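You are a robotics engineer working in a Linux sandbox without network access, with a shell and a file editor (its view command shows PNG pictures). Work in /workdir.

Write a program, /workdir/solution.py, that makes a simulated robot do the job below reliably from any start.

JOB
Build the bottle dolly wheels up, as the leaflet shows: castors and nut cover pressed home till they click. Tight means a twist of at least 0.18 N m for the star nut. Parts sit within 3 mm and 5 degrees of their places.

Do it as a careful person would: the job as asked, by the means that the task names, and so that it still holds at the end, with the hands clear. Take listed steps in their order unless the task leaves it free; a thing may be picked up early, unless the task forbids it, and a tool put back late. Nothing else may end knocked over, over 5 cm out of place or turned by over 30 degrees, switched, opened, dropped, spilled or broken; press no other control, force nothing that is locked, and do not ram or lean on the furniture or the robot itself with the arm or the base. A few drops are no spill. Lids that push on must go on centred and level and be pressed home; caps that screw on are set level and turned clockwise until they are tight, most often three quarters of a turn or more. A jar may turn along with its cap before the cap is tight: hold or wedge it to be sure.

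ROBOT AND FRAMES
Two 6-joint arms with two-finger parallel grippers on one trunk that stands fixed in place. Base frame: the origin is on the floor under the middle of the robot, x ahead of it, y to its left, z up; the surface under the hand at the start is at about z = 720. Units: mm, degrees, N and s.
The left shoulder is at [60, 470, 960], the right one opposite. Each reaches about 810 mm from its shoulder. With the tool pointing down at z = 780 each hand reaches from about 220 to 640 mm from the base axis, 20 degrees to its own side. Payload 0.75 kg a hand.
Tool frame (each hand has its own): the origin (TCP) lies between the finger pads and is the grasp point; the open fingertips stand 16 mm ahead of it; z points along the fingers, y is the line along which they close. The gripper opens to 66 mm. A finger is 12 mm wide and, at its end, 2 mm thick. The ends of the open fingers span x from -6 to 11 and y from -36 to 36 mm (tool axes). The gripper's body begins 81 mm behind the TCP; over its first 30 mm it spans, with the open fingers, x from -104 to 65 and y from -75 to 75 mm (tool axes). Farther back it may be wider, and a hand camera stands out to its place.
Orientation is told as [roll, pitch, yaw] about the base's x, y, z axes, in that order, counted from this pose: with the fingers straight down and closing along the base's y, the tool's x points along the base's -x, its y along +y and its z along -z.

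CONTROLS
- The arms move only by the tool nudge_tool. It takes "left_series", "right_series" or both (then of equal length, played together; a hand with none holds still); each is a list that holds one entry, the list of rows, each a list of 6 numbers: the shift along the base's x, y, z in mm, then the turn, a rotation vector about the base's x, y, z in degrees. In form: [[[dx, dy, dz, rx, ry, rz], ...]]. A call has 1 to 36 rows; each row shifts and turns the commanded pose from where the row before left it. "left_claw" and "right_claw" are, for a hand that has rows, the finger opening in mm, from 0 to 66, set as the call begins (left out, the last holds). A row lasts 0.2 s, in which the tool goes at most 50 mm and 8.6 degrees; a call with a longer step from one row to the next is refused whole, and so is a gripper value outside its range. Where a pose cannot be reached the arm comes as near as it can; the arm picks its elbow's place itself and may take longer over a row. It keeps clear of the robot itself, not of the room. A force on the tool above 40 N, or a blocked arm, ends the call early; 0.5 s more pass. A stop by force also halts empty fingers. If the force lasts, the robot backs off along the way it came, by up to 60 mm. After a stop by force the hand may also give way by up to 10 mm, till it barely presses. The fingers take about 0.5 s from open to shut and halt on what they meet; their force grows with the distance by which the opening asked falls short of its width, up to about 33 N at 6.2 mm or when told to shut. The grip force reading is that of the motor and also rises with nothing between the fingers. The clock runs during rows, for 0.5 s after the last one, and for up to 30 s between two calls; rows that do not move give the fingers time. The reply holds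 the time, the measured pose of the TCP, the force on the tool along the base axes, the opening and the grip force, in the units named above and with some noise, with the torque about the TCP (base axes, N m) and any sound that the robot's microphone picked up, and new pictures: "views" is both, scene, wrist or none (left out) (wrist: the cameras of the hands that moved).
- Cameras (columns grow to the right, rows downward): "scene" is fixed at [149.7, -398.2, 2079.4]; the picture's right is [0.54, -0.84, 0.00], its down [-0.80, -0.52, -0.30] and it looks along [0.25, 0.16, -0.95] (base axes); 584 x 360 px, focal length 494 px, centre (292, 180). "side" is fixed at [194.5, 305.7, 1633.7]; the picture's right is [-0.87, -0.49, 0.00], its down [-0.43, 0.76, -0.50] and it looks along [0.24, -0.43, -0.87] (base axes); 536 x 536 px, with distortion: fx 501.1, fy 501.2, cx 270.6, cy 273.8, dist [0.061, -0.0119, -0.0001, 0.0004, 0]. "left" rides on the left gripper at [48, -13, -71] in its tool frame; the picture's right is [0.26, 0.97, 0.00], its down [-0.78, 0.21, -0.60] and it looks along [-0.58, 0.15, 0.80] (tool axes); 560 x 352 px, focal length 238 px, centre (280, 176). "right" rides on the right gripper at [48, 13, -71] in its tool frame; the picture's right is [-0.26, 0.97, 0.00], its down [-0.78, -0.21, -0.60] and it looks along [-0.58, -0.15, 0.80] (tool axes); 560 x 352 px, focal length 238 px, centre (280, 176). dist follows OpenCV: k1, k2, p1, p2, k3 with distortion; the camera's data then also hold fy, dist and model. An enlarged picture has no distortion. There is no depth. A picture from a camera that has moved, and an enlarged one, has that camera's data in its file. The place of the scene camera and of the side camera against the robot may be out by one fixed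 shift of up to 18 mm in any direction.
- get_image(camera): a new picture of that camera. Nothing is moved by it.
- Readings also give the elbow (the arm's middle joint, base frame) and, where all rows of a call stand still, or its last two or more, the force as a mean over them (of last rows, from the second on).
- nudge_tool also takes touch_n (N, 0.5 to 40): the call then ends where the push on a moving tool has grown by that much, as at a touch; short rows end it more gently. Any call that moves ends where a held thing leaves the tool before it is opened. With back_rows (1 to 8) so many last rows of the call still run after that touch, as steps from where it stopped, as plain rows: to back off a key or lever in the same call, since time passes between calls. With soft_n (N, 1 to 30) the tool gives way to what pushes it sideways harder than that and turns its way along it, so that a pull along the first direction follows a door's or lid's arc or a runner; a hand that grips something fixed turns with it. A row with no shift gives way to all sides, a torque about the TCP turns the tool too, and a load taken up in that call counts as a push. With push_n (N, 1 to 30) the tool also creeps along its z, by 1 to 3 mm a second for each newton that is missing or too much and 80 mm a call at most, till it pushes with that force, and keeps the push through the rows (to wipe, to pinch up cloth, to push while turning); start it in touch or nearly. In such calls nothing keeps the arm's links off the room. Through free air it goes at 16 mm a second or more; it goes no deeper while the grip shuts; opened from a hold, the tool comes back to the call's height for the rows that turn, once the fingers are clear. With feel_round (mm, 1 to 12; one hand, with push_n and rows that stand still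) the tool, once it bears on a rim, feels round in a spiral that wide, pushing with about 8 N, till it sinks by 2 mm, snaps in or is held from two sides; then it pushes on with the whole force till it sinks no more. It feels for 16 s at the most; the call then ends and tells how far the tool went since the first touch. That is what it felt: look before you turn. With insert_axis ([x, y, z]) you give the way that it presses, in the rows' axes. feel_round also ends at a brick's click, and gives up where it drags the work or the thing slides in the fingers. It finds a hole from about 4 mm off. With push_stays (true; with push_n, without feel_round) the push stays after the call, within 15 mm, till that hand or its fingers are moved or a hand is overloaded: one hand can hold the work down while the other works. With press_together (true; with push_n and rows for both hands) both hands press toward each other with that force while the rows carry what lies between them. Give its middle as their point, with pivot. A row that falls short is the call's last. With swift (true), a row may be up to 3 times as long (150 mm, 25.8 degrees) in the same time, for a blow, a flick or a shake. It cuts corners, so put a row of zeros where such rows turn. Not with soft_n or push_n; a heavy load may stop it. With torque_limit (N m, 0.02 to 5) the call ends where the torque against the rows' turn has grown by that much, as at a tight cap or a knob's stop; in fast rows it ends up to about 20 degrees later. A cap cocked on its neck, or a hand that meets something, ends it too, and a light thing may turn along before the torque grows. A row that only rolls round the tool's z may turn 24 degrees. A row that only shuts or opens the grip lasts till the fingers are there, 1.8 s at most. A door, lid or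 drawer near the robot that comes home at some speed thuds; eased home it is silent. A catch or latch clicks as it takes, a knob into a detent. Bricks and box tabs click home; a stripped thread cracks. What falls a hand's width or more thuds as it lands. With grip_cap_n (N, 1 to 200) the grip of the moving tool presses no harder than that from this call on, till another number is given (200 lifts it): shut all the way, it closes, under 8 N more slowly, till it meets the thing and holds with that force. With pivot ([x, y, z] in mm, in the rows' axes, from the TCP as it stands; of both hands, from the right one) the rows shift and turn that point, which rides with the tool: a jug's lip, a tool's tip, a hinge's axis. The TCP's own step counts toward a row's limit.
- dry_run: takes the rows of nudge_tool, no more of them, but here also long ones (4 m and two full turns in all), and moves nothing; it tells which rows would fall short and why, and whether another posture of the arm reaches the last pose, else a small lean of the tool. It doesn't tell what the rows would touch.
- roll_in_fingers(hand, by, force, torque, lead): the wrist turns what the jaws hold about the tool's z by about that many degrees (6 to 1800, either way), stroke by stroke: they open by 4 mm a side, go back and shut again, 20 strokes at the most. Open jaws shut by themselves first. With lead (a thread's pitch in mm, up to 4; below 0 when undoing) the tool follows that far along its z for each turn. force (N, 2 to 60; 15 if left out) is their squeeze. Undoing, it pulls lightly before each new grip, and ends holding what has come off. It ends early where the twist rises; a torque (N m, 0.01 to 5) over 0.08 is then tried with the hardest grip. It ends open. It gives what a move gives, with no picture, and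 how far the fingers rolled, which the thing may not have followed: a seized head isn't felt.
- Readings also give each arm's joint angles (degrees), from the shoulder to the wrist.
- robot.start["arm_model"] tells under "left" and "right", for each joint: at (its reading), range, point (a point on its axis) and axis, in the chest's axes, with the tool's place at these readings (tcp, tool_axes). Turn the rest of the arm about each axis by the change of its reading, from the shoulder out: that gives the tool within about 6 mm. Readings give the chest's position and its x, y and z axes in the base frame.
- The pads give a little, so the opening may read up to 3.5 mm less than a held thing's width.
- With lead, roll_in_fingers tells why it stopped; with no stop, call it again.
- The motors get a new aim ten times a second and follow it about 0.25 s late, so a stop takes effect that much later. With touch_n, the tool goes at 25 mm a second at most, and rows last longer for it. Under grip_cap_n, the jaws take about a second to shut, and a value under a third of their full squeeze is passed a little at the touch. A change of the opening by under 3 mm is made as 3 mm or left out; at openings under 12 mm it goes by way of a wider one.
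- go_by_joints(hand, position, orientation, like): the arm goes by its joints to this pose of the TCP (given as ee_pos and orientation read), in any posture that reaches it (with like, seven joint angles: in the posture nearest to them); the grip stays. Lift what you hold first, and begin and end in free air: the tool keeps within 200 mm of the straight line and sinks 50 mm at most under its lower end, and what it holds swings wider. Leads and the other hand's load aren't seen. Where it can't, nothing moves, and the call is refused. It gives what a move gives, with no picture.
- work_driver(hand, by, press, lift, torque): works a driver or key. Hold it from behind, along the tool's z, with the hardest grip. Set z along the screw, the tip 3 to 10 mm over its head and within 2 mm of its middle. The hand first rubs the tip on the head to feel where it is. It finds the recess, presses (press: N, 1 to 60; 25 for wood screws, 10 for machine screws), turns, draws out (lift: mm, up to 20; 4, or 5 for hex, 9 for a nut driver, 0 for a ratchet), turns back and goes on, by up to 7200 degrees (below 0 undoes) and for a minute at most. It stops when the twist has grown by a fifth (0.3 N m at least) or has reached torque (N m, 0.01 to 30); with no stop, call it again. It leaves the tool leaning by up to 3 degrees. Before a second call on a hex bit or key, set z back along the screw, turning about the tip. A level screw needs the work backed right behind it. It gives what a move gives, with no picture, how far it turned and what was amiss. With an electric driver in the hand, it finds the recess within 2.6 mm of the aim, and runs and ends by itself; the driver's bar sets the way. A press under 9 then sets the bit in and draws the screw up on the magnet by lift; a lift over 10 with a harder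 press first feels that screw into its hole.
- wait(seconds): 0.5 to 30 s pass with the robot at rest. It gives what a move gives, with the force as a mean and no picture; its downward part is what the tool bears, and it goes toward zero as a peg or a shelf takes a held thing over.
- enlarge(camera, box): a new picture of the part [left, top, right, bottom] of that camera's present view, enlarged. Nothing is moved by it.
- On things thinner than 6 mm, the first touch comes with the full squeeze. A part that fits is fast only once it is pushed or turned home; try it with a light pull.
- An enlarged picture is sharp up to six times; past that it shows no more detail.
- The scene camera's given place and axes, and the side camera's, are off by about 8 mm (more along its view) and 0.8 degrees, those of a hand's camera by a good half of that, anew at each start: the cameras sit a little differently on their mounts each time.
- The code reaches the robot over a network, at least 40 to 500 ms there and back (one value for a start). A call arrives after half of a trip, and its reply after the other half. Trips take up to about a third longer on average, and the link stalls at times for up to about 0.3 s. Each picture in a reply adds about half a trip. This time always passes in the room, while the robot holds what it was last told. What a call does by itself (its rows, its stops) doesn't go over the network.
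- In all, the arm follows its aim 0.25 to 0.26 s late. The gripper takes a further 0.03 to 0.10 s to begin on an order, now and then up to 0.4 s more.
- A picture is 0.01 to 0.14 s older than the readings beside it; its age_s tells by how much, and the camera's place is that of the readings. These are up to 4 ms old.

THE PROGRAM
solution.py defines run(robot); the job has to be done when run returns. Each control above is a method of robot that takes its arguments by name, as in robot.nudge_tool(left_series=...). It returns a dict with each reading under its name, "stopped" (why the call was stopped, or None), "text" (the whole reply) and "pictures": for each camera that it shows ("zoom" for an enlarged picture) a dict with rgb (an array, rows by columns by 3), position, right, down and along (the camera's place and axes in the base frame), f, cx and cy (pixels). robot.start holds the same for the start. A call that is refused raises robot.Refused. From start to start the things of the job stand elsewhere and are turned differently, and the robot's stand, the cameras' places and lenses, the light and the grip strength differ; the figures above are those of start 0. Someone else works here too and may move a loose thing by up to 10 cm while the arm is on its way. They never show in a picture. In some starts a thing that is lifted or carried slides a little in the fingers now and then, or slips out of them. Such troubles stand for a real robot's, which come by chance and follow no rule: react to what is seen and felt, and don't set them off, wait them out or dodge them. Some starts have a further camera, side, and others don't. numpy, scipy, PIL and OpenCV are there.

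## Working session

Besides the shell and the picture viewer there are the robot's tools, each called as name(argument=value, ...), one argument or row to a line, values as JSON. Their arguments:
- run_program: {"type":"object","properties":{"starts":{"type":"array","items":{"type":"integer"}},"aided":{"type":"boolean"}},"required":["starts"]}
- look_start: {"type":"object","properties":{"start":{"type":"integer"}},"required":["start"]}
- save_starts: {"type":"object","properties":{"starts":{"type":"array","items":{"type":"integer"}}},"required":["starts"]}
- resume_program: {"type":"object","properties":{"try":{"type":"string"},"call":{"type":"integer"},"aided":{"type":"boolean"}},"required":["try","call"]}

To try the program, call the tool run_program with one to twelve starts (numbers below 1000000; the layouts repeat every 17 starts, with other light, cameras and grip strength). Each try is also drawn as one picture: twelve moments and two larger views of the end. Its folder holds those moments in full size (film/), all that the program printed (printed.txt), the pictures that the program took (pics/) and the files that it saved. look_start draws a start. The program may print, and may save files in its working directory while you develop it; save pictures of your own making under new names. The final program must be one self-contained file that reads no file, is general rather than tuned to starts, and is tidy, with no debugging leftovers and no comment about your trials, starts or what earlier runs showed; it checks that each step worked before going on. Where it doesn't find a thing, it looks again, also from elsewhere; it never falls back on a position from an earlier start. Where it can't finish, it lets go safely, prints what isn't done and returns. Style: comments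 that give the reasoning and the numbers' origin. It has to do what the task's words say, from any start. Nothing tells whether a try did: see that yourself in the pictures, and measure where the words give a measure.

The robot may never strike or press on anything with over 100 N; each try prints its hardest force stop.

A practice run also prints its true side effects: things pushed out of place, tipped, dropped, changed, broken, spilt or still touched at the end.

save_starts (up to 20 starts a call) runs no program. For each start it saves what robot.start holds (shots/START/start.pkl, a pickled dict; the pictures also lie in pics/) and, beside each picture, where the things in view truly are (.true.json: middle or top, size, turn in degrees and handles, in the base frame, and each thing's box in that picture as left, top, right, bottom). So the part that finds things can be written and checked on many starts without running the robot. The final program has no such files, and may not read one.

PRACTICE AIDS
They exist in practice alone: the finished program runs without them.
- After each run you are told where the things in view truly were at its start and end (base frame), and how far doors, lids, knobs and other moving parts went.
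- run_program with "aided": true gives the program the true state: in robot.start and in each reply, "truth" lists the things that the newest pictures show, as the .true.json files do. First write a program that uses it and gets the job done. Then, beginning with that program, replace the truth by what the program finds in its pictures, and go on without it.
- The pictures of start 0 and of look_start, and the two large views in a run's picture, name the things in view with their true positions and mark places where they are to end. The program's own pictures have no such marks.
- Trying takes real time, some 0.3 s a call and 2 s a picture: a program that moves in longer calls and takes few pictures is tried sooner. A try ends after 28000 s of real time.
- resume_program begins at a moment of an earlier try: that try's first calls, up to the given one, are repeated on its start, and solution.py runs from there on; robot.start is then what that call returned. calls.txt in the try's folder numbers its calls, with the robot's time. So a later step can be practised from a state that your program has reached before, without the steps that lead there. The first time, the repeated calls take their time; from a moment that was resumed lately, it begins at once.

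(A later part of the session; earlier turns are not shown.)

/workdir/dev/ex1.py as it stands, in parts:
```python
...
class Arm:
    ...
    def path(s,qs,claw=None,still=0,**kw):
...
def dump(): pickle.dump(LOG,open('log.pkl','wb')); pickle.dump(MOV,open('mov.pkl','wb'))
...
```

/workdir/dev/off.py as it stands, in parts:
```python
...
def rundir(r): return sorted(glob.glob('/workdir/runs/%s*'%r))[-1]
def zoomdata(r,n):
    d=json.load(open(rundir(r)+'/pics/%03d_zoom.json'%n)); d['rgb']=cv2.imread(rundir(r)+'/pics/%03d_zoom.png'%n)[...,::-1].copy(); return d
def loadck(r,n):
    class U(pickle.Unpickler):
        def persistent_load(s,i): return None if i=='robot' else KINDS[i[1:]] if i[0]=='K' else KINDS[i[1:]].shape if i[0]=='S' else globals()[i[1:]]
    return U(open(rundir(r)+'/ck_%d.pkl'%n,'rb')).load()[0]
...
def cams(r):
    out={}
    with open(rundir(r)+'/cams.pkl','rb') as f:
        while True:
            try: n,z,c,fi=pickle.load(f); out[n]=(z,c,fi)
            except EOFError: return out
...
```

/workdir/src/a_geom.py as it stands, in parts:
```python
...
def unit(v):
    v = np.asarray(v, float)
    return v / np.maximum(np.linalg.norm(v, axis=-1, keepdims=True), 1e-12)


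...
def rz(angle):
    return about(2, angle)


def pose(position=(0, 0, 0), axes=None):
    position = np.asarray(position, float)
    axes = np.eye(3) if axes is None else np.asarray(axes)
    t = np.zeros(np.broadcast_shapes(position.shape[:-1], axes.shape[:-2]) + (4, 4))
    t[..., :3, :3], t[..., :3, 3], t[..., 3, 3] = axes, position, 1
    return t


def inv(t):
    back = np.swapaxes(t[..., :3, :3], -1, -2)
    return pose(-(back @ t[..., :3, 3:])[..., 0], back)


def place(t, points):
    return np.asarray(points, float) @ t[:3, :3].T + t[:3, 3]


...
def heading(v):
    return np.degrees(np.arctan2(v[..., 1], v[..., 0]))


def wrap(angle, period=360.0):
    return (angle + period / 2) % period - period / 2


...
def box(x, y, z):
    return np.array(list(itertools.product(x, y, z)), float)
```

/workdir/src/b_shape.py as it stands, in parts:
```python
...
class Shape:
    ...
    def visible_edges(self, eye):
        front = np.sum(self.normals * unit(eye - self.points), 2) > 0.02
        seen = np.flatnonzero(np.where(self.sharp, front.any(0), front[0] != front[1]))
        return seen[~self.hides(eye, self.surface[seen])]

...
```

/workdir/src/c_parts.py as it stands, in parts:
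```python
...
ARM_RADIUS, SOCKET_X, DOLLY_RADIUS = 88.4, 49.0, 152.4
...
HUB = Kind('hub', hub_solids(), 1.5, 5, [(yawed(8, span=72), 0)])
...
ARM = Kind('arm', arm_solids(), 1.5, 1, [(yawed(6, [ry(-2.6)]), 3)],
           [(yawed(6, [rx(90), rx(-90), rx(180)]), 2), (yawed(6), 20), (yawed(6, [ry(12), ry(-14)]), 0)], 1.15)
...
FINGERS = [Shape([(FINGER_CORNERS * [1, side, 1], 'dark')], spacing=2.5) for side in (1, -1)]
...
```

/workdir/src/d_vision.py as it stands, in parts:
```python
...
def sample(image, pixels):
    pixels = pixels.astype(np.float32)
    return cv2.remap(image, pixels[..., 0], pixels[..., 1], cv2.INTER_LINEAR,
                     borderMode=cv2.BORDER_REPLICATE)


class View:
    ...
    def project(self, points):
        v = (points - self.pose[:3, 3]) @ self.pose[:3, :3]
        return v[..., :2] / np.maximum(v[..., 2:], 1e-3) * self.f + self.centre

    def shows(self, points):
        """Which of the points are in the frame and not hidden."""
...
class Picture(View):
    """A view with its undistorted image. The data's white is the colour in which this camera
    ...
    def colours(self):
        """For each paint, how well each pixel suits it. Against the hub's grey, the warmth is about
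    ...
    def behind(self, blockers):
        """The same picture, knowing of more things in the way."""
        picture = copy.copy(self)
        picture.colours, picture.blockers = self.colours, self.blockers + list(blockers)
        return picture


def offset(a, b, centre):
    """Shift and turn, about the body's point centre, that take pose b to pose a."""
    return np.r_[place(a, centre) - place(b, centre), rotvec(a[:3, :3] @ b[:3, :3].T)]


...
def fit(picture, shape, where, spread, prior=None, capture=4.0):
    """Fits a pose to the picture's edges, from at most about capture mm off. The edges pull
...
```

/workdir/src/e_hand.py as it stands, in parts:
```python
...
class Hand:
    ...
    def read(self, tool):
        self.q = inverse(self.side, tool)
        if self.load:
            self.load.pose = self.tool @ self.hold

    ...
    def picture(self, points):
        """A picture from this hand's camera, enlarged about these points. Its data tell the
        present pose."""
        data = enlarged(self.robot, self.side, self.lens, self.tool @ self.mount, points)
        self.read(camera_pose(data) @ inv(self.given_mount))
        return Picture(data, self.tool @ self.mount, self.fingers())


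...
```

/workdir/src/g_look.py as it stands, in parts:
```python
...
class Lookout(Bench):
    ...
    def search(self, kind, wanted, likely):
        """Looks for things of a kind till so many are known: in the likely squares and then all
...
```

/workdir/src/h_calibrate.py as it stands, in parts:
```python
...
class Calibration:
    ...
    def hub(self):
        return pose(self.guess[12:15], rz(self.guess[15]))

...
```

View /workdir/view/a.png

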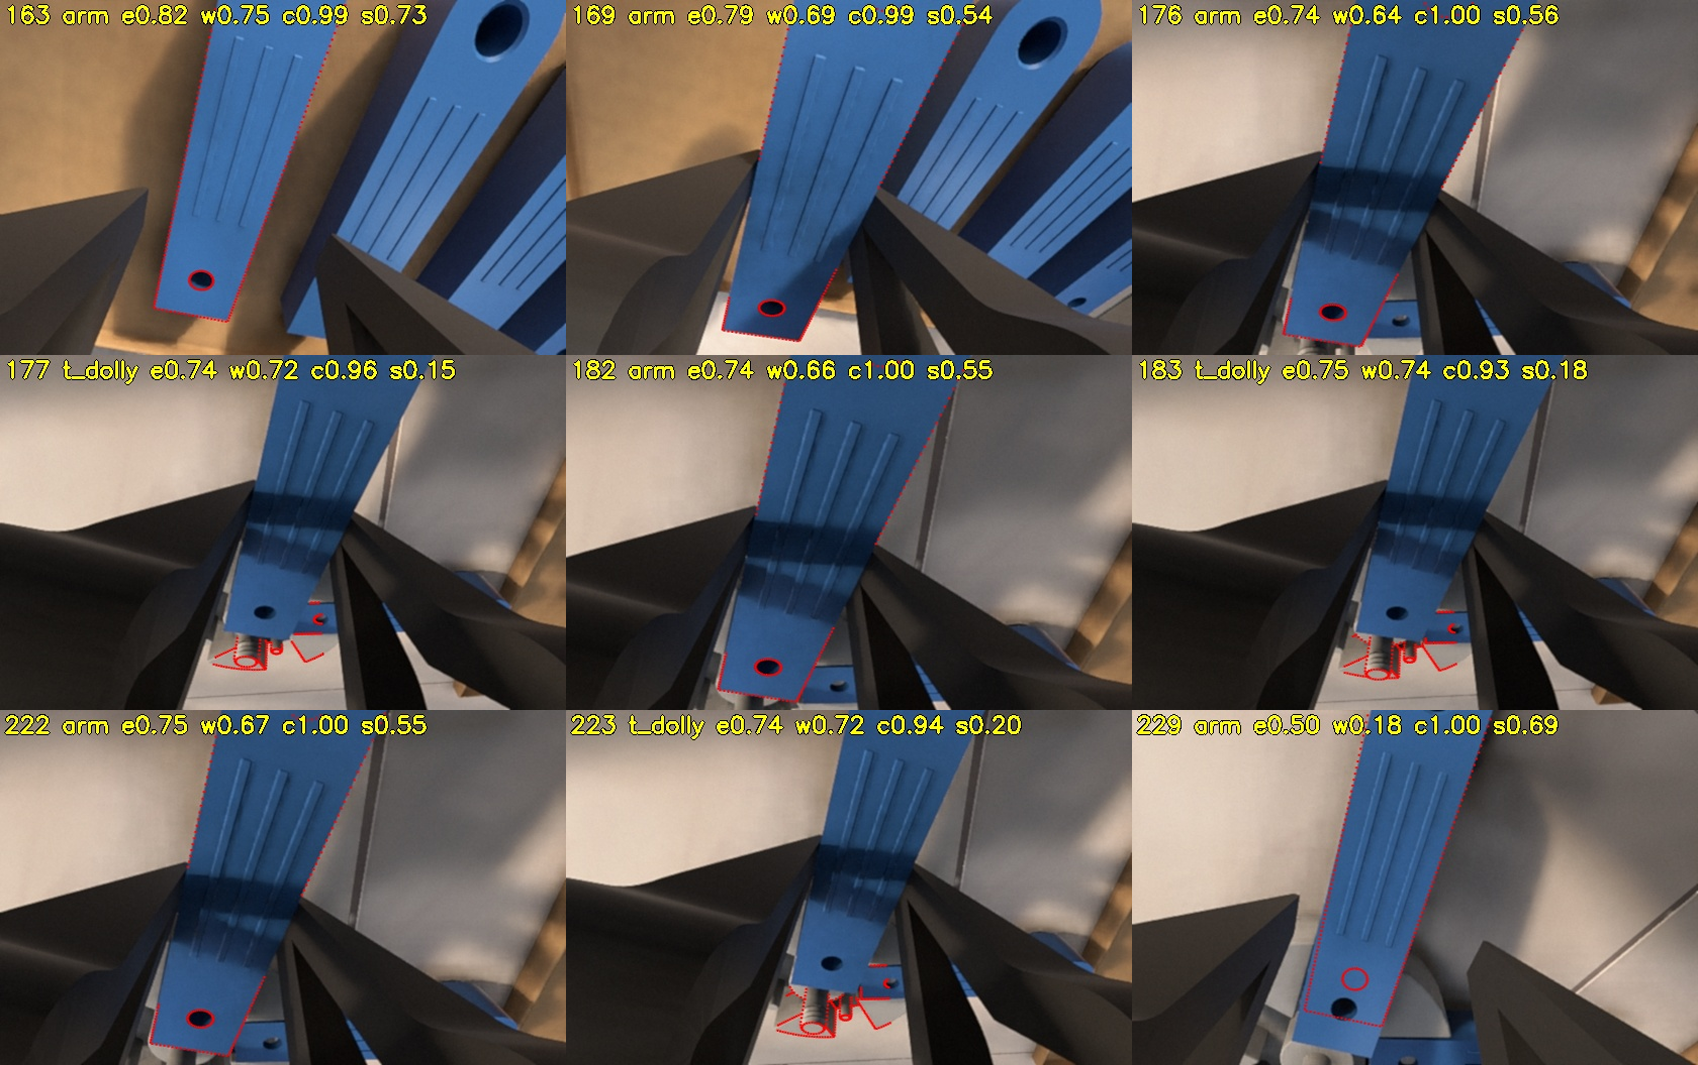

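```bash
cd /workdir && cat dev/t13.py | head -70; cat dev/v0.py | head -50; ls runs/042_start54/pics | wc -l; grep -c . runs/042_start54/calls.txt
```

```text
exec(open('/workdir/dev/off.py').read())
SIDE=pose(axes=rx(90))
def mk(z0=0,sr=5.5,tc=1.2,cr=13.05,cz=23.6,fz=24.55,x0=-12.14,x1=13.33,bz=27.55,hw=13.8,iw=11.1,wx=9.92,wz=51.84,er=10.53,wr=20,ww=9.1,wb=3.15,yr=13.5,ex=7.72,ez=49.14,ar=3.05,ah=14.8,yw=9.45):
    S=[(lathe([(sr-tc,z0),(sr,z0+1.5),(sr,18)],step=20),'steel'),(lathe([(cr,18),(cr,cz)],step=15),'steel')]
    out=np.vstack([circle(er,(ex,ez),0,180,15),[(x0,fz),(x1,fz)]])
    S+=[(place(SIDE,prism(out,s*iw,s*hw)),'dark') for s in(1,-1)]
    S.append((box((x0,x1),(-iw,iw),(fz,bz)),'dark'))
    a=np.radians([0,22,45,68,90]); prof=[(wr-wb+wb*np.cos(t),s*(ww-wb+wb*np.sin(t))) for t in a for s in(1,-1)]
    S.append((place(SIDE,lathe(prof,(wx,wz))),'tyre'))
    S.append((place(SIDE,lathe([(yr,-yw),(yr,yw)],(wx,wz))),'yellow'))
    S.append((place(SIDE,lathe([(ar,-ah),(ar,ah)],(wx,wz),30)),'steel'))
    return Shape(S,[],spacing=1)
import inspect
par={k:v.default for k,v in inspect.signature(mk).parameters.items()}
V=pickle.load(open(rundir('036')+'/views.pkl','rb')); obs=[]
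b=loadck('034_start6',662); rack=b.all(RACK)[0]
T1=[v[2] for v in V if v[0]==694][0]; T2=[v[2] for v in V if v[0]==697][0]
for n,up,T,e in V:
    p=pic_of('036',n)
    if up:
        T=pose([379.6,-352,727.7],rz(-0.4)); p=p.behind([(Shape([(box((-60,60),(-60,60),(-10,16.9)),'wood')],spacing=20),T)])
    else: T=T1 if n<696 else T2
    if n==680 or n==682: continue
    s=fit(p,mk(),T,(3,3,3,.01,.01,3) if up else (4,)*6,capture=3); obs.append([p,s.pose,up,n])
h=loadck('035_start6',673).right
p=pic_of('035_start6',673); T=p.pose@inv(h.mount)@h.hold; obs.append([p,moved(T,np.r_[0,0,0,swing(T[:3,2],UP)],np.array([10,0,52.])),True,673])
obs.append([pic_of('035_start6',667),pose([449.4,-383.6,727.5]),True,667])
obs.append([pic_of('035_start6',786),pose([269.5,-30.8,731],rz(162)),True,786])
free=[k for k in par if k not in('wr',)]
for rd in range(8):
    sg=2.0 if rd<2 else 1.2
    sh=mk(**par); alt={k:mk(**{**par,k:par[k]+0.15}) for k in free}
    H=np.eye(len(free))*0.3; g=np.zeros(len(free)); scs=[]; mv={}
    for k,a in alt.items():
        d,j=cKDTree(np.c_[a.points,a.normals.sum(0)*2]).query(np.c_[sh.points,sh.normals.sum(0)*2]); v=a.points[j]-sh.points
        v-=a.tangents[j]*(v*a.tangents[j]).sum(1)[:,None]; v[np.linalg.norm(v,axis=1)>0.5]=0; mv[k]=v/0.15
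    for o in obs:
        pic=o[0]; sp=np.array((3,3,3,.01,.01,3) if o[2] else (4,)*6); s_=fit(pic,sh,o[1],sp,capture=1.5); o[1]=T=s_.pose; scs.append(s_.edges)
        i=sh.visible_edges(place(inv(T),pic.pose[:3,3])); i=i[pic.shows(place(T,sh.points[i]))]
        off,s,J,ln,_=edge_evidence(pic,sh,T,8)
        D=np.stack([(J[:,:3]*(mv[k][i]@T[:3,:3].T)).sum(1) for k in free],1)
        w=s*np.exp(-0.5*(off/sg)**2); W=w.sum(1); tg=(w*off).sum(1)/(W+1e-9); W=W/(W+0.3)
        Q=np.linalg.solve(J.T@(J*W[:,None])+np.diag(1/sp**2),J.T@(np.c_[D,tg]*W[:,None])); E=np.c_[D,tg]-J@Q
        H+=E[:,:-1].T@(E[:,:-1]*W[:,None]); g+=E[:,:-1].T@(W*E[:,-1])
    x=np.clip(np.linalg.solve(H,g),-1,1)
    for k,v in zip(free,x): par[k]+=v*1.3
    print(np.round(scs,2))
print({k:round(float(par[k]),2) for k in par})
sh=mk(**par); ims=[]
for p,T,up,n in obs:
    s=fit(p,sh,T,LOOSE); print(n,'e%.2f'%s.edges,s.pose[:3,3],swing(UP,s.pose[:3,2])[:2],heading(s.pose[:3,0]).round(1))
    if n in(678,673,688,690,697,699,703,786,672): ims.append(draw(p,sh,s.pose,im=(255*(p.rgb/255)**0.7).astype(np.uint8)))
sheet(ims,3)
for n in (673,676,681,686,692,696,700,717,743,749,769,780):
    p=pic_of('035_start6',n); tool=p.pose@inv(h.mount); G=inv(BY_EARS.tools[8])
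    s=fit(p,sh,tool@G,(3,3,3,4,4,4)); H=inv(tool)@s.pose; print(n,'e%.2f'%s.edges,offset(H,G,np.zeros(3)))
import pickle,time,json,sys
for f in ('a_geom','b_shape','c_parts','d_vision','e_hand'): exec(open(f'/workdir/src/{f}.py').read())
np.set_printoptions(linewidth=200,suppress=True,precision=2)
def draw(pic,shape,T,sc=1,col=(255,0,0),im=None):
    if im is None: im=cv2.resize(pic.rgb,None,fx=sc,fy=sc,interpolation=cv2.INTER_CUBIC)
    i=shape.visible_edges(place(inv(T),pic.pose[:3,3])); P=place(T,shape.points[i])
    for u,ok in zip((pic.project(P)+.5)*sc-.5,pic.shows(P)):
        if abs(u).max()<5000: cv2.circle(im,tuple(np.round(u*16).astype(int)),10,col if ok else (0,255,255),-1,cv2.LINE_AA,4)
    return im
def sheet(ims,cols,fn='/workdir/view/a.png',sc=1):
    if sc!=1: ims=[cv2.resize(i,None,fx=sc,fy=sc,interpolation=cv2.INTER_AREA) for i in ims]
    H=max(i.shape[0] for i in ims); W=max(i.shape[1] for i in ims)
    M=np.zeros(((len(ims)+cols-1)//cols*H,cols*W,3),np.uint8)
    for k,im in enumerate(ims): M[k//cols*H:k//cols*H+im.shape[0],k%cols*W:k%cols*W+im.shape[1]]=im
    cv2.imwrite(fn,M[...,::-1])
def dims(make,par,obs,free,rounds=4,sg=1.5,spread=(20,20,20,8,8,8)):
    from scipy.spatial import cKDTree
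    par=dict(par)
    for rd in range(rounds):
        sh=make(**par); alt={k:make(**{**par,k:par[k]+0.15}) for k in free}
        H=np.eye(len(free))*0.3; g=np.zeros(len(free)); scs=[]; mv={}
        for k,a in alt.items():
            d,j=cKDTree(np.c_[a.points,a.normals.sum(0)*2]).query(np.c_[sh.points,sh.normals.sum(0)*2]); v=a.points[j]-sh.points
            v-=a.tangents[j]*(v*a.tangents[j]).sum(1)[:,None]; v[np.linalg.norm(v,axis=1)>0.5]=0; mv[k]=v/0.15
        for o in obs:
            pic=o[0]; s_=fit(pic,sh,o[1],spread,capture=1.5); o[1]=T=s_.pose; scs.append(s_.edges)
            i=sh.visible_edges(place(inv(T),pic.pose[:3,3])); i=i[pic.shows(place(T,sh.points[i]))]
            off,s,J,ln,_=edge_evidence(pic,sh,T,8)
            D=np.stack([(J[:,:3]*(mv[k][i]@T[:3,:3].T)).sum(1) for k in free],1)
            w=s*np.exp(-0.5*(off/sg)**2); W=w.sum(1); tg=(w*off).sum(1)/(W+1e-9); W=W/(W+0.3)
            Q=np.linalg.solve(J.T@(J*W[:,None])+np.eye(6)*1e-2,J.T@(np.c_[D,tg]*W[:,None])); E=np.c_[D,tg]-J@Q
            H+=E[:,:-1].T@(E[:,:-1]*W[:,None]); g+=E[:,:-1].T@(W*E[:,-1])
        x=np.clip(np.linalg.solve(H,g),-1,1)
        for k,v in zip(free,x): par[k]+=v
    print('score',np.round(scs,2)); print({k:(round(float(par[k]),2),round(float(e),2)) for k,e in zip(free,np.sqrt(np.diag(np.linalg.inv(H))))})
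    return par
SIDE=pose(axes=rx(90))
def mk_castor(sr=5,sl=18,cr=12,cz=23,x0=-12,x1=12,bz=26,hw=14,iw=11.5,wx=10,wz=52,er=9,wr=20,ww=9,wb=3,yr=13,ex=10,ez=51,ar=3,tc=1.0):
    S=[(lathe([(sr-tc,0),(sr,1.5),(sr,sl)],step=20),'steel'),(lathe([(cr,sl),(cr,cz)],step=15),'steel')]
    out=np.vstack([circle(er,(ex,ez),0,180,15),[(x0,cz),(x1,cz)]])
    S+=[(place(SIDE,prism(out,s*iw,s*hw)),'dark') for s in(1,-1)]
    S.append((box((x0,x1),(-iw,iw),(cz,bz)),'dark'))
    a=np.radians([0,22,45,68,90]); prof=[(wr-wb+wb*np.cos(t),s*(ww-wb+wb*np.sin(t))) for t in a for s in(1,-1)]
    S.append((place(SIDE,lathe(prof,(wx,wz))),'tyre'))
    S.append((place(SIDE,lathe([(yr,-ww-0.25),(yr,ww+0.25)],(wx,wz))),'yellow'))
    return Shape(S,[((wx,s*hw,wz),ar,(0,s,0)) for s in(1,-1)],spacing=1)
442
437
```

```bash
cd /workdir && cat > dev/ds1.py <<'EOF'
# dataset of (held arm, hub) picture pairs from run 042
exec(open('/workdir/dev/off.py').read())
def picture_at(r,n,C,F):
    z,c,fi=C[n]; z-=min(v[0] for v in C.values())-1
    f=F[len(F)-len(C)+z-1]
    return zoomdata(r,int(os.path.basename(f).split('_')[0])),c,fi
out=[]
for st in (52,54,57,60,61,63):
    r='042_start%d'%st; C=cams(r); F=sorted(glob.glob(rundir(r)+'/pics/*_zoom.json'),key=lambda f:int(os.path.basename(f).split('_')[0]))
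    print(st,len(C),len(F),max(v[0] for v in C.values()))
    lines=open(rundir(r)+'/dev.log').read().split('\n'); arm=hub=None; Fz=0; k=0
    b=loadck(r,min(int(f.split('_')[-1][:-4]) for f in glob.glob(rundir(r)+'/ck_*.pkl') if int(f.split('_')[-1][:-4])>90))
    for i,l in enumerate(lines):
        m=re.match(r'\[(\d+) \d+\] fit#\d+ (\S+) e(\S+) w\S+ c\S+ s(\S+) \[([^]]*)\] yaw (\S+) tilt (\S+)',l)
        if m:
            rec=(int(m[1]),np.array(m[5].split(),float),float(m[6]),float(m[4]))
            if m[2]=='arm': arm=rec
            if m[2].startswith('t_hub'): hub=rec
        m=re.search(r'F \[[^,]*,[^,]*, ([^]]*)\]',l)
        if m: Fz=float(m[1])
        if 'STEP add arm' in l: k+=1
        if 'STEP add arm 5' in l: break
        if ('] mis ' in l or 'SEATED arm' in l) and hub and arm and 0<hub[0]-arm[0]<=1:
            mis=np.array(re.search(r'\[([^]]*)\]$',l)[1].split(),float)
            tag='seat' if 'SEATED arm True' in l else 'x' if 'SEATED' in l else 'in' if 'True' in lines[i+1] and 'ENTER' in lines[i+1] else 'far' if mis[2]>50 else 'block' if Fz>4 and mis[2]<22 else 'hover'
            out.append(dict(st=st,k=k,n=arm[0],tag=tag,mis=mis,Fz=Fz,arm=(picture_at(r,arm[0],C,F),arm),hub=(picture_at(r,hub[0],C,F),hub),white=b.left.lens['white']))
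pickle.dump(out,open('/tmp/ds1.pkl','wb')); print(len(out))
import collections; print(collections.Counter(o['tag'] for o in out))
EOF
python3 dev/ds1.py
```

```text
52 223 223 223
54 217 217 217
57 389 389 389
60 141 141 141
61 207 207 207
63 229 229 229
208
Counter({'hover': 95, 'far': 51, 'in': 22, 'seat': 21, 'block': 15, 'x': 4})
```

```bash
cd /workdir && cat > dev/ds2.py <<'EOF'
exec(open('/workdir/dev/off.py').read())
D=pickle.load(open('/tmp/ds1.pkl','rb'))
_ee=edge_evidence
def lin_evidence(picture, shape, where, reach):
    index = shape.visible_edges(place(inv(where), picture.pose[:3, 3]))
    free = picture.shows(place(where, shape.points[index]))
    seen = shape.lengths[index][free].sum() / max(shape.lengths[index].sum(), 1e-9)
    index = index[free]
    if len(index) < 12: return None
    points = place(where, shape.points[index])
    pixels = picture.project(points)
    along = (picture.project(points + 0.1 * shape.tangents[index] @ where[:3, :3].T) - pixels) * 10
    lengths, along = np.linalg.norm(along, axis=1) * shape.lengths[index], unit(along)
    across = along[:, ::-1] * [1, -1]
    steps = np.arange(-reach - 2, reach + 3)
    line = pixels[:, None] + steps[:, None] * across[:, None]
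    if not hasattr(picture,'gm'): picture.gm=cv2.GaussianBlur(((picture.rgb.astype(np.float32)+25)/150)**GAM,(0,0),0.8)
    profile = sum(sample(picture.gm, line + k * along[:, None]) for k in (-1.5, 0, 1.5)) / 3
    rise=(profile[:, 2:] - profile[:, :-2])/2
    slope = np.linalg.norm(rise, axis=2)
    a, b, c = slope[:, :-2], slope[:, 1:-1], slope[:, 2:]
    peak = (b > a) & (b >= c)
    places = steps[2:-2] + peak * 0.5 * (a - c) / np.minimum(a - 2 * b + c, -1e-9)
    b=np.linalg.norm(rise[:,1:-1]/profile[:,2:-2],axis=2)/GAM
    strengths = peak * b ** 2 / (b ** 2 + 0.03 ** 2)
    v = place(inv(picture.pose), points)
    pull = np.c_[across, -np.sum(across * v[:, :2], 1) / v[:, 2]] * picture.f / v[:, 2:]
    pull = pull @ picture.pose[:3, :3].T
    jacobian = np.c_[pull, np.radians(np.cross(points - place(where, shape.centre), pull))]
    return places, strengths, jacobian, lengths, heading(along), seen
def pic(p,white):
    data,c,fi=p; return Picture(dict(data,white=white),c,[(FINGERS[k],w) for k,w in fi])
def at(shape,rec,R=np.eye(3)):
    A=rz(rec[2])@R; return pose(rec[1]-A@shape.centre,A)
def one(o,arm_shape=None,hub_shape=None):
    A=arm_shape or ARM.shape; Hs=hub_shape or HUB.shape
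    pa,ph=pic(o['arm'][0],o['white']),pic(o['hub'][0],o['white'])
    a=at(ARM.shape,o['arm'][1]); h=at(HUB.shape,o['hub'][1])
    k=min(range(5),key=lambda k:abs(wrap(o['hub'][1][2]+72*k-o['arm'][1][2])))
    seat=pose(axes=rz(72*k))@pose([ARM_RADIUS,0,0])
    others=[]
    for j in range(5):
        if j!=k:
            w=h@pose(axes=rz(72*j))@pose([ARM_RADIUS,0,0]); pts=place(w,box((-55,-35,-20,0,30),(-8,8),(27,))); v=ph.behind([(A,a)]).shows(pts)
            if v.any() and sample(ph.colours['blue'],ph.project(pts[v])[None]).mean()>.5: others.append((A,w))
    sa=fit(pa,A,a,(3,3,3,4,4,4),capture=2.5); sa=fit(pa,A,sa.pose,(3,3,3,4,4,4),capture=1.5)
    sh=fit(ph.behind([(A,sa.pose)]+others),Hs,h,(3,3,1,.1,.1,.4),pose([*h[:2,3],720],h[:3,:3]),capture=1.5)
    t=sh.pose@seat; m=offset(sa.pose,t,np.array([-46.2,0,5.2]))
    return np.r_[t[:3,:3].T@m[:3],t[:3,:3].T@m[3:]],sa,sh,pa,ph.behind([(A,sa.pose)]+others)
if not globals().get('LIB'):
  for o in D:
    if o['tag'] in('in','block','seat'):
        r=[]
        for GAM in (0,1,2):
            edge_evidence=lin_evidence if GAM else _ee
            m,sa,sh,_,_=one(o); r.append('%5.1f %5.1f %5.1f p%4.1f hz%4.1f'%(*m[:3],m[4],sh.pose[2,3]-720))
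        print(o['st'],o['k'],o['n'],'%-5s'%o['tag'],' | '.join(r),'s%.2f'%o['arm'][1][3])
EOF
OMP_NUM_THREADS=1 python3 dev/ds2.py
```

```text
52 0 127 in      1.3   0.1  12.1 p 0.5 hz 0.9 |   1.2   0.1  12.0 p 0.4 hz 1.0 |   1.1   0.2  11.9 p 0.4 hz 1.0 s0.57
52 0 134 seat    1.3   0.4   1.3 p 1.3 hz 0.5 |   1.4   0.3   1.2 p 1.2 hz 0.5 |   0.5  -0.2   0.2 p 0.6 hz 0.6 s0.67
52 1 157 in     -0.1   0.2  13.4 p 0.5 hz 1.0 |  -0.0   0.2  13.4 p 0.5 hz 1.0 |   0.0   0.3  13.3 p 0.4 hz 1.0 s0.55
52 1 164 seat    1.0   0.3   1.0 p 1.5 hz 0.6 |   1.1   0.3   1.0 p 1.3 hz 0.7 |   1.1   0.3   0.8 p 1.2 hz 0.7 s0.65
52 2 191 in      1.4   0.6  12.7 p 0.0 hz 0.7 |   1.4   0.7  12.8 p-0.0 hz 0.6 |   1.4   0.8  12.7 p-0.1 hz 0.6 s0.54
52 2 198 seat    0.6   0.4   1.1 p 1.5 hz 0.9 |   0.8   0.3   1.1 p 1.4 hz 0.9 |  -0.0  -0.3   0.1 p 0.8 hz 0.8 s0.60
52 3 219 in      2.4  -0.5  15.1 p 0.7 hz 0.4 |   2.2  -0.4  15.1 p 0.7 hz 0.5 |   1.9  -0.4  15.0 p 0.6 hz 0.5 s0.56
52 3 226 seat    1.2   0.3   1.2 p 1.5 hz 0.5 |   1.5   0.3   1.3 p 1.4 hz 0.4 |   1.6   0.3   1.3 p 1.3 hz 0.3 s0.70
52 4 275 in      1.0   0.2  13.3 p 0.2 hz 0.4 |   0.8   0.2  13.3 p 0.1 hz 0.5 |   0.8   0.3  13.3 p 0.0 hz 0.5 s0.54
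52 4 282 seat   -0.4  -0.3   0.2 p 0.7 hz 0.2 |  -0.3  -0.3   0.3 p 0.6 hz 0.1 |  -0.2  -0.4   0.3 p 0.5 hz 0.0 s0.66
54 0 150 in      1.2   0.5  13.5 p-0.2 hz 0.5 |   0.7   0.4  13.3 p-0.3 hz 0.7 |   0.4   0.3  13.1 p-0.4 hz 0.9 s0.51
54 0 157 seat    1.5   0.5   1.8 p 1.5 hz 0.2 |   1.5   0.4   1.7 p 1.3 hz 0.2 |   1.5   0.3   1.5 p 1.1 hz 0.2 s0.75
54 1 179 block  -0.0  -0.9  17.3 p 0.3 hz 1.0 |   0.2  -0.7  17.4 p 0.2 hz 1.0 |   0.2  -0.6  17.4 p 0.2 hz 1.1 s0.55
54 1 182 block  -0.0  -0.9  17.4 p 1.0 hz 1.1 |  -0.0  -0.8  17.4 p 0.9 hz 1.2 |  -0.0  -0.7  17.4 p 0.9 hz 1.2 s0.55
54 1 192 block  -0.0  -0.7  17.5 p 0.8 hz 1.1 |  -0.0  -0.6  17.5 p 0.7 hz 1.1 |   0.5  -0.3  17.8 p 0.8 hz 1.2 s0.55
54 1 195 block  -0.5  -1.2  17.6 p 1.0 hz 1.0 |   0.0  -0.9  17.9 p 1.0 hz 1.0 |   0.1  -0.8  17.9 p 1.0 hz 1.1 s0.55
54 1 206 block   0.3  -1.2  17.4 p 0.3 hz 0.8 |   0.3  -1.1  17.4 p 0.2 hz 0.9 |   0.5  -0.9  17.5 p 0.2 hz 0.9 s0.56
54 1 209 block  -0.2  -0.7  17.5 p 1.3 hz 0.9 |  -0.1  -0.6  17.6 p 1.2 hz 0.9 |  -0.0  -0.5  17.6 p 1.2 hz 1.0 s0.57
54 1 219 block   0.3  -0.7  17.3 p 0.5 hz 0.9 |   0.7  -0.4  17.5 p 0.5 hz 0.9 |   0.9  -0.2  17.7 p 0.5 hz 0.9 s0.56
54 1 222 in     -0.2  -0.7  17.4 p 1.1 hz 0.9 |  -0.3  -0.6  17.4 p 1.0 hz 1.0 |  -0.2  -0.4  17.4 p 0.9 hz 1.1 s0.55
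54 1 284 in      1.9  -0.5  13.2 p-0.7 hz 0.9 |   1.7  -0.4  13.1 p-0.7 hz 1.0 |   1.5  -0.4  13.0 p-0.7 hz 1.1 s0.54
54 1 290 seat    1.9  -0.1   2.1 p 0.2 hz 0.5 |   1.6  -0.3   1.6 p-0.0 hz 0.5 |   0.3  -0.7   0.4 p 0.4 hz 0.5 s0.68
57 0 160 in      1.9   1.4  15.3 p 0.2 hz 0.1 |   1.6   0.8  15.1 p 0.2 hz 0.3 |   1.3   0.6  14.9 p 0.2 hz 0.4 s0.73
57 0 167 seat    1.1   0.8   1.5 p 0.3 hz 0.2 |   1.1   1.0   1.3 p 0.2 hz 0.3 |   1.2   1.2   1.3 p 0.1 hz 0.3 s0.82
57 1 193 in     -0.6  -0.3  13.8 p 0.4 hz 0.7 |  -0.6  -0.3  13.8 p 0.3 hz 0.8 |  -0.7  -0.3  13.8 p 0.3 hz 0.8 s0.58
57 1 200 seat    0.3  -0.0   1.0 p 1.8 hz 0.3 |   0.3  -0.1   0.9 p 1.5 hz 0.3 |   0.4  -0.1   0.8 p 1.4 hz 0.4 s0.68
57 2 221 block   2.1  -0.8  18.4 p 1.0 hz 0.4 |   2.1  -0.8  18.5 p 0.9 hz 0.5 |   2.1  -0.6  18.6 p 0.9 hz 0.6 s0.58
57 2 224 block   1.6  -1.1  18.0 p 3.9 hz 0.6 |   1.5  -1.0  18.0 p 3.8 hz 0.6 |   1.4  -0.9  17.9 p 3.7 hz 0.7 s0.57
57 2 237 in      0.3  -0.3  13.8 p 0.5 hz 0.5 |   0.4  -0.2  13.9 p 0.5 hz 0.5 |   0.4  -0.1  14.0 p 0.4 hz 0.6 s0.56
57 2 244 seat   -0.6   0.6   0.1 p 1.3 hz 0.7 |  -0.4   0.6   0.1 p 1.0 hz 0.6 |  -0.4   0.5  -0.2 p 0.7 hz 0.5 s0.63
57 3 268 block   2.1  -0.2  18.5 p 1.1 hz 0.4 |   2.1  -0.1  18.6 p 1.0 hz 0.5 |   1.9  -0.0  18.5 p 0.9 hz 0.6 s0.57
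57 3 271 block   2.1  -0.1  18.6 p 1.3 hz 0.4 |   2.1   0.0  18.6 p 1.2 hz 0.5 |   2.0   0.1  18.6 p 1.1 hz 0.6 s0.57
57 3 284 in      0.6  -0.3  12.5 p-0.2 hz 0.5 |   0.5  -0.2  12.6 p-0.2 hz 0.6 |   0.4  -0.2  12.6 p-0.2 hz 0.7 s0.55
57 3 291 seat   -0.7  -0.3  -0.4 p 1.0 hz 0.7 |  -0.7  -0.4  -0.5 p 0.6 hz 0.5 |  -0.9  -0.2  -1.0 p 0.0 hz 0.3 s0.63
57 4 340 in      0.5   0.0  13.9 p 0.5 hz 0.6 |   0.3   0.1  13.9 p 0.4 hz 0.6 |   0.2   0.2  13.8 p 0.3 hz 0.7 s0.58
57 4 347 seat    0.4   0.7   1.1 p 1.8 hz 0.7 |   0.5   0.3   1.0 p 1.5 hz 0.6 |   0.6   0.3   0.9 p 1.3 hz 0.5 s0.76
60 0 167 in     -0.4  -0.4  14.2 p 0.2 hz 0.4 |  -0.4  -0.3  14.2 p 0.2 hz 0.4 |  -0.4  -0.2  14.2 p 0.2 hz 0.4 s0.56
60 0 174 seat    0.1   0.4   0.6 p 1.2 hz-0.1 |   0.2   0.3   0.6 p 1.1 hz-0.1 |   0.2   0.3   0.6 p 1.1 hz-0.1 s0.64
61 0 151 in     -0.1  -0.2  10.6 p-0.9 hz 0.4 |  -0.1   0.2  10.6 p-1.2 hz 0.5 |  -0.4   0.1  10.5 p-1.3 hz 0.6 s0.48
61 0 179 seat    0.2   0.4   0.5 p 1.4 hz 0.5 |   0.3   0.4   0.5 p 1.2 hz 0.5 |   0.4   0.4   0.4 p 1.1 hz 0.5 s0.67
61 1 259 in     -0.2  -0.4  12.9 p 0.1 hz 0.8 |  -0.1  -0.4  12.9 p 0.1 hz 0.8 |   0.1  -0.3  13.0 p 0.0 hz 0.8 s0.71
61 1 266 seat    0.0   0.2   0.6 p 1.2 hz 0.6 |   0.1   0.1   0.6 p 1.2 hz 0.6 |   0.2   0.0   0.5 p 1.2 hz 0.7 s0.93
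61 2 348 in      0.8   0.4  14.7 p 0.9 hz 0.5 |   0.9   0.4  14.7 p 0.9 hz 0.5 |   1.1   0.4  14.7 p 0.9 hz 0.5 s0.76
61 2 355 seat    0.2  -0.4   0.6 p 1.1 hz 0.8 |   0.2  -0.5   0.6 p 1.2 hz 0.7 |   0.3  -0.5   0.5 p 1.2 hz 0.7 s1.00
63 0 142 in      1.9   0.9  11.8 p-0.4 hz 0.8 |   1.8   0.7  11.7 p-0.5 hz 0.9 |   1.7   0.5  11.6 p-0.5 hz 1.0 s0.61
63 0 149 seat    0.9   0.0   1.2 p 0.8 hz 0.6 |   0.9  -0.0   1.1 p 0.7 hz 0.6 |   0.9  -0.1   1.0 p 0.7 hz 0.7 s0.85
63 1 181 block  -2.1   0.3  19.3 p 0.4 hz 0.6 |  -2.0   0.2  19.3 p 0.3 hz 0.7 |  -2.0   0.0  19.2 p 0.3 hz 0.7 s0.83
63 1 184 block  -3.0   0.0  19.1 p 1.7 hz 0.8 |  -3.0  -0.0  19.0 p 1.6 hz 0.8 |  -2.7   0.0  19.1 p 1.6 hz 0.8 s0.83
63 1 201 in     -0.1  -0.2  11.9 p-0.7 hz 1.1 |  -0.1  -0.2  11.9 p-0.7 hz 1.1 |  -0.0  -0.2  11.9 p-0.7 hz 1.1 s0.82
63 1 208 seat    0.6   0.5   1.0 p 1.3 hz 0.6 |   0.8   0.5   1.0 p 1.2 hz 0.6 |   0.9   0.6   1.0 p 1.1 hz 0.6 s1.00
63 2 257 in      2.6   1.5  14.3 p 0.1 hz 0.6 |   2.4   1.0  14.2 p 0.2 hz 0.6 |   2.1   0.9  14.0 p 0.2 hz 0.7 s0.60
63 2 264 seat   -0.0  -0.2   0.7 p 1.3 hz 1.1 |   0.0  -0.3   0.6 p 1.2 hz 1.0 |   0.1  -0.3   0.6 p 1.1 hz 1.0 s0.82
63 3 299 in      2.1   0.0  13.1 p 0.3 hz 0.5 |   1.5   0.0  12.9 p 0.3 hz 0.7 |   1.1  -0.0  12.9 p 0.3 hz 0.8 s0.76
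63 3 306 seat    0.2  -0.1   0.6 p 1.0 hz 0.9 |   0.4  -0.1   0.7 p 0.9 hz 0.8 |   0.6  -0.1   0.8 p 0.9 hz 0.7 s0.93
63 4 358 block  -0.5   0.8  19.2 p 0.7 hz 0.5 |  -0.4   0.8  19.2 p 0.6 hz 0.5 |  -0.4   0.8  19.2 p 0.6 hz 0.5 s0.78
63 4 361 block  -1.7   1.3  19.1 p 1.6 hz 0.6 |  -1.6   1.3  19.1 p 1.6 hz 0.6 |  -1.5   1.3  19.1 p 1.5 hz 0.6 s0.79
63 4 407 in      1.8  -0.2  16.6 p 0.5 hz 0.6 |   1.6  -0.2  16.5 p 0.5 hz 0.7 |   1.7  -0.1  16.6 p 0.5 hz 0.7 s0.80
63 4 414 seat   -0.7   0.5   0.2 p 2.2 hz 0.9 |  -0.5   0.5   0.3 p 2.0 hz 0.8 |  -0.4   0.3   0.2 p 1.9 hz 0.8 s0.85
```

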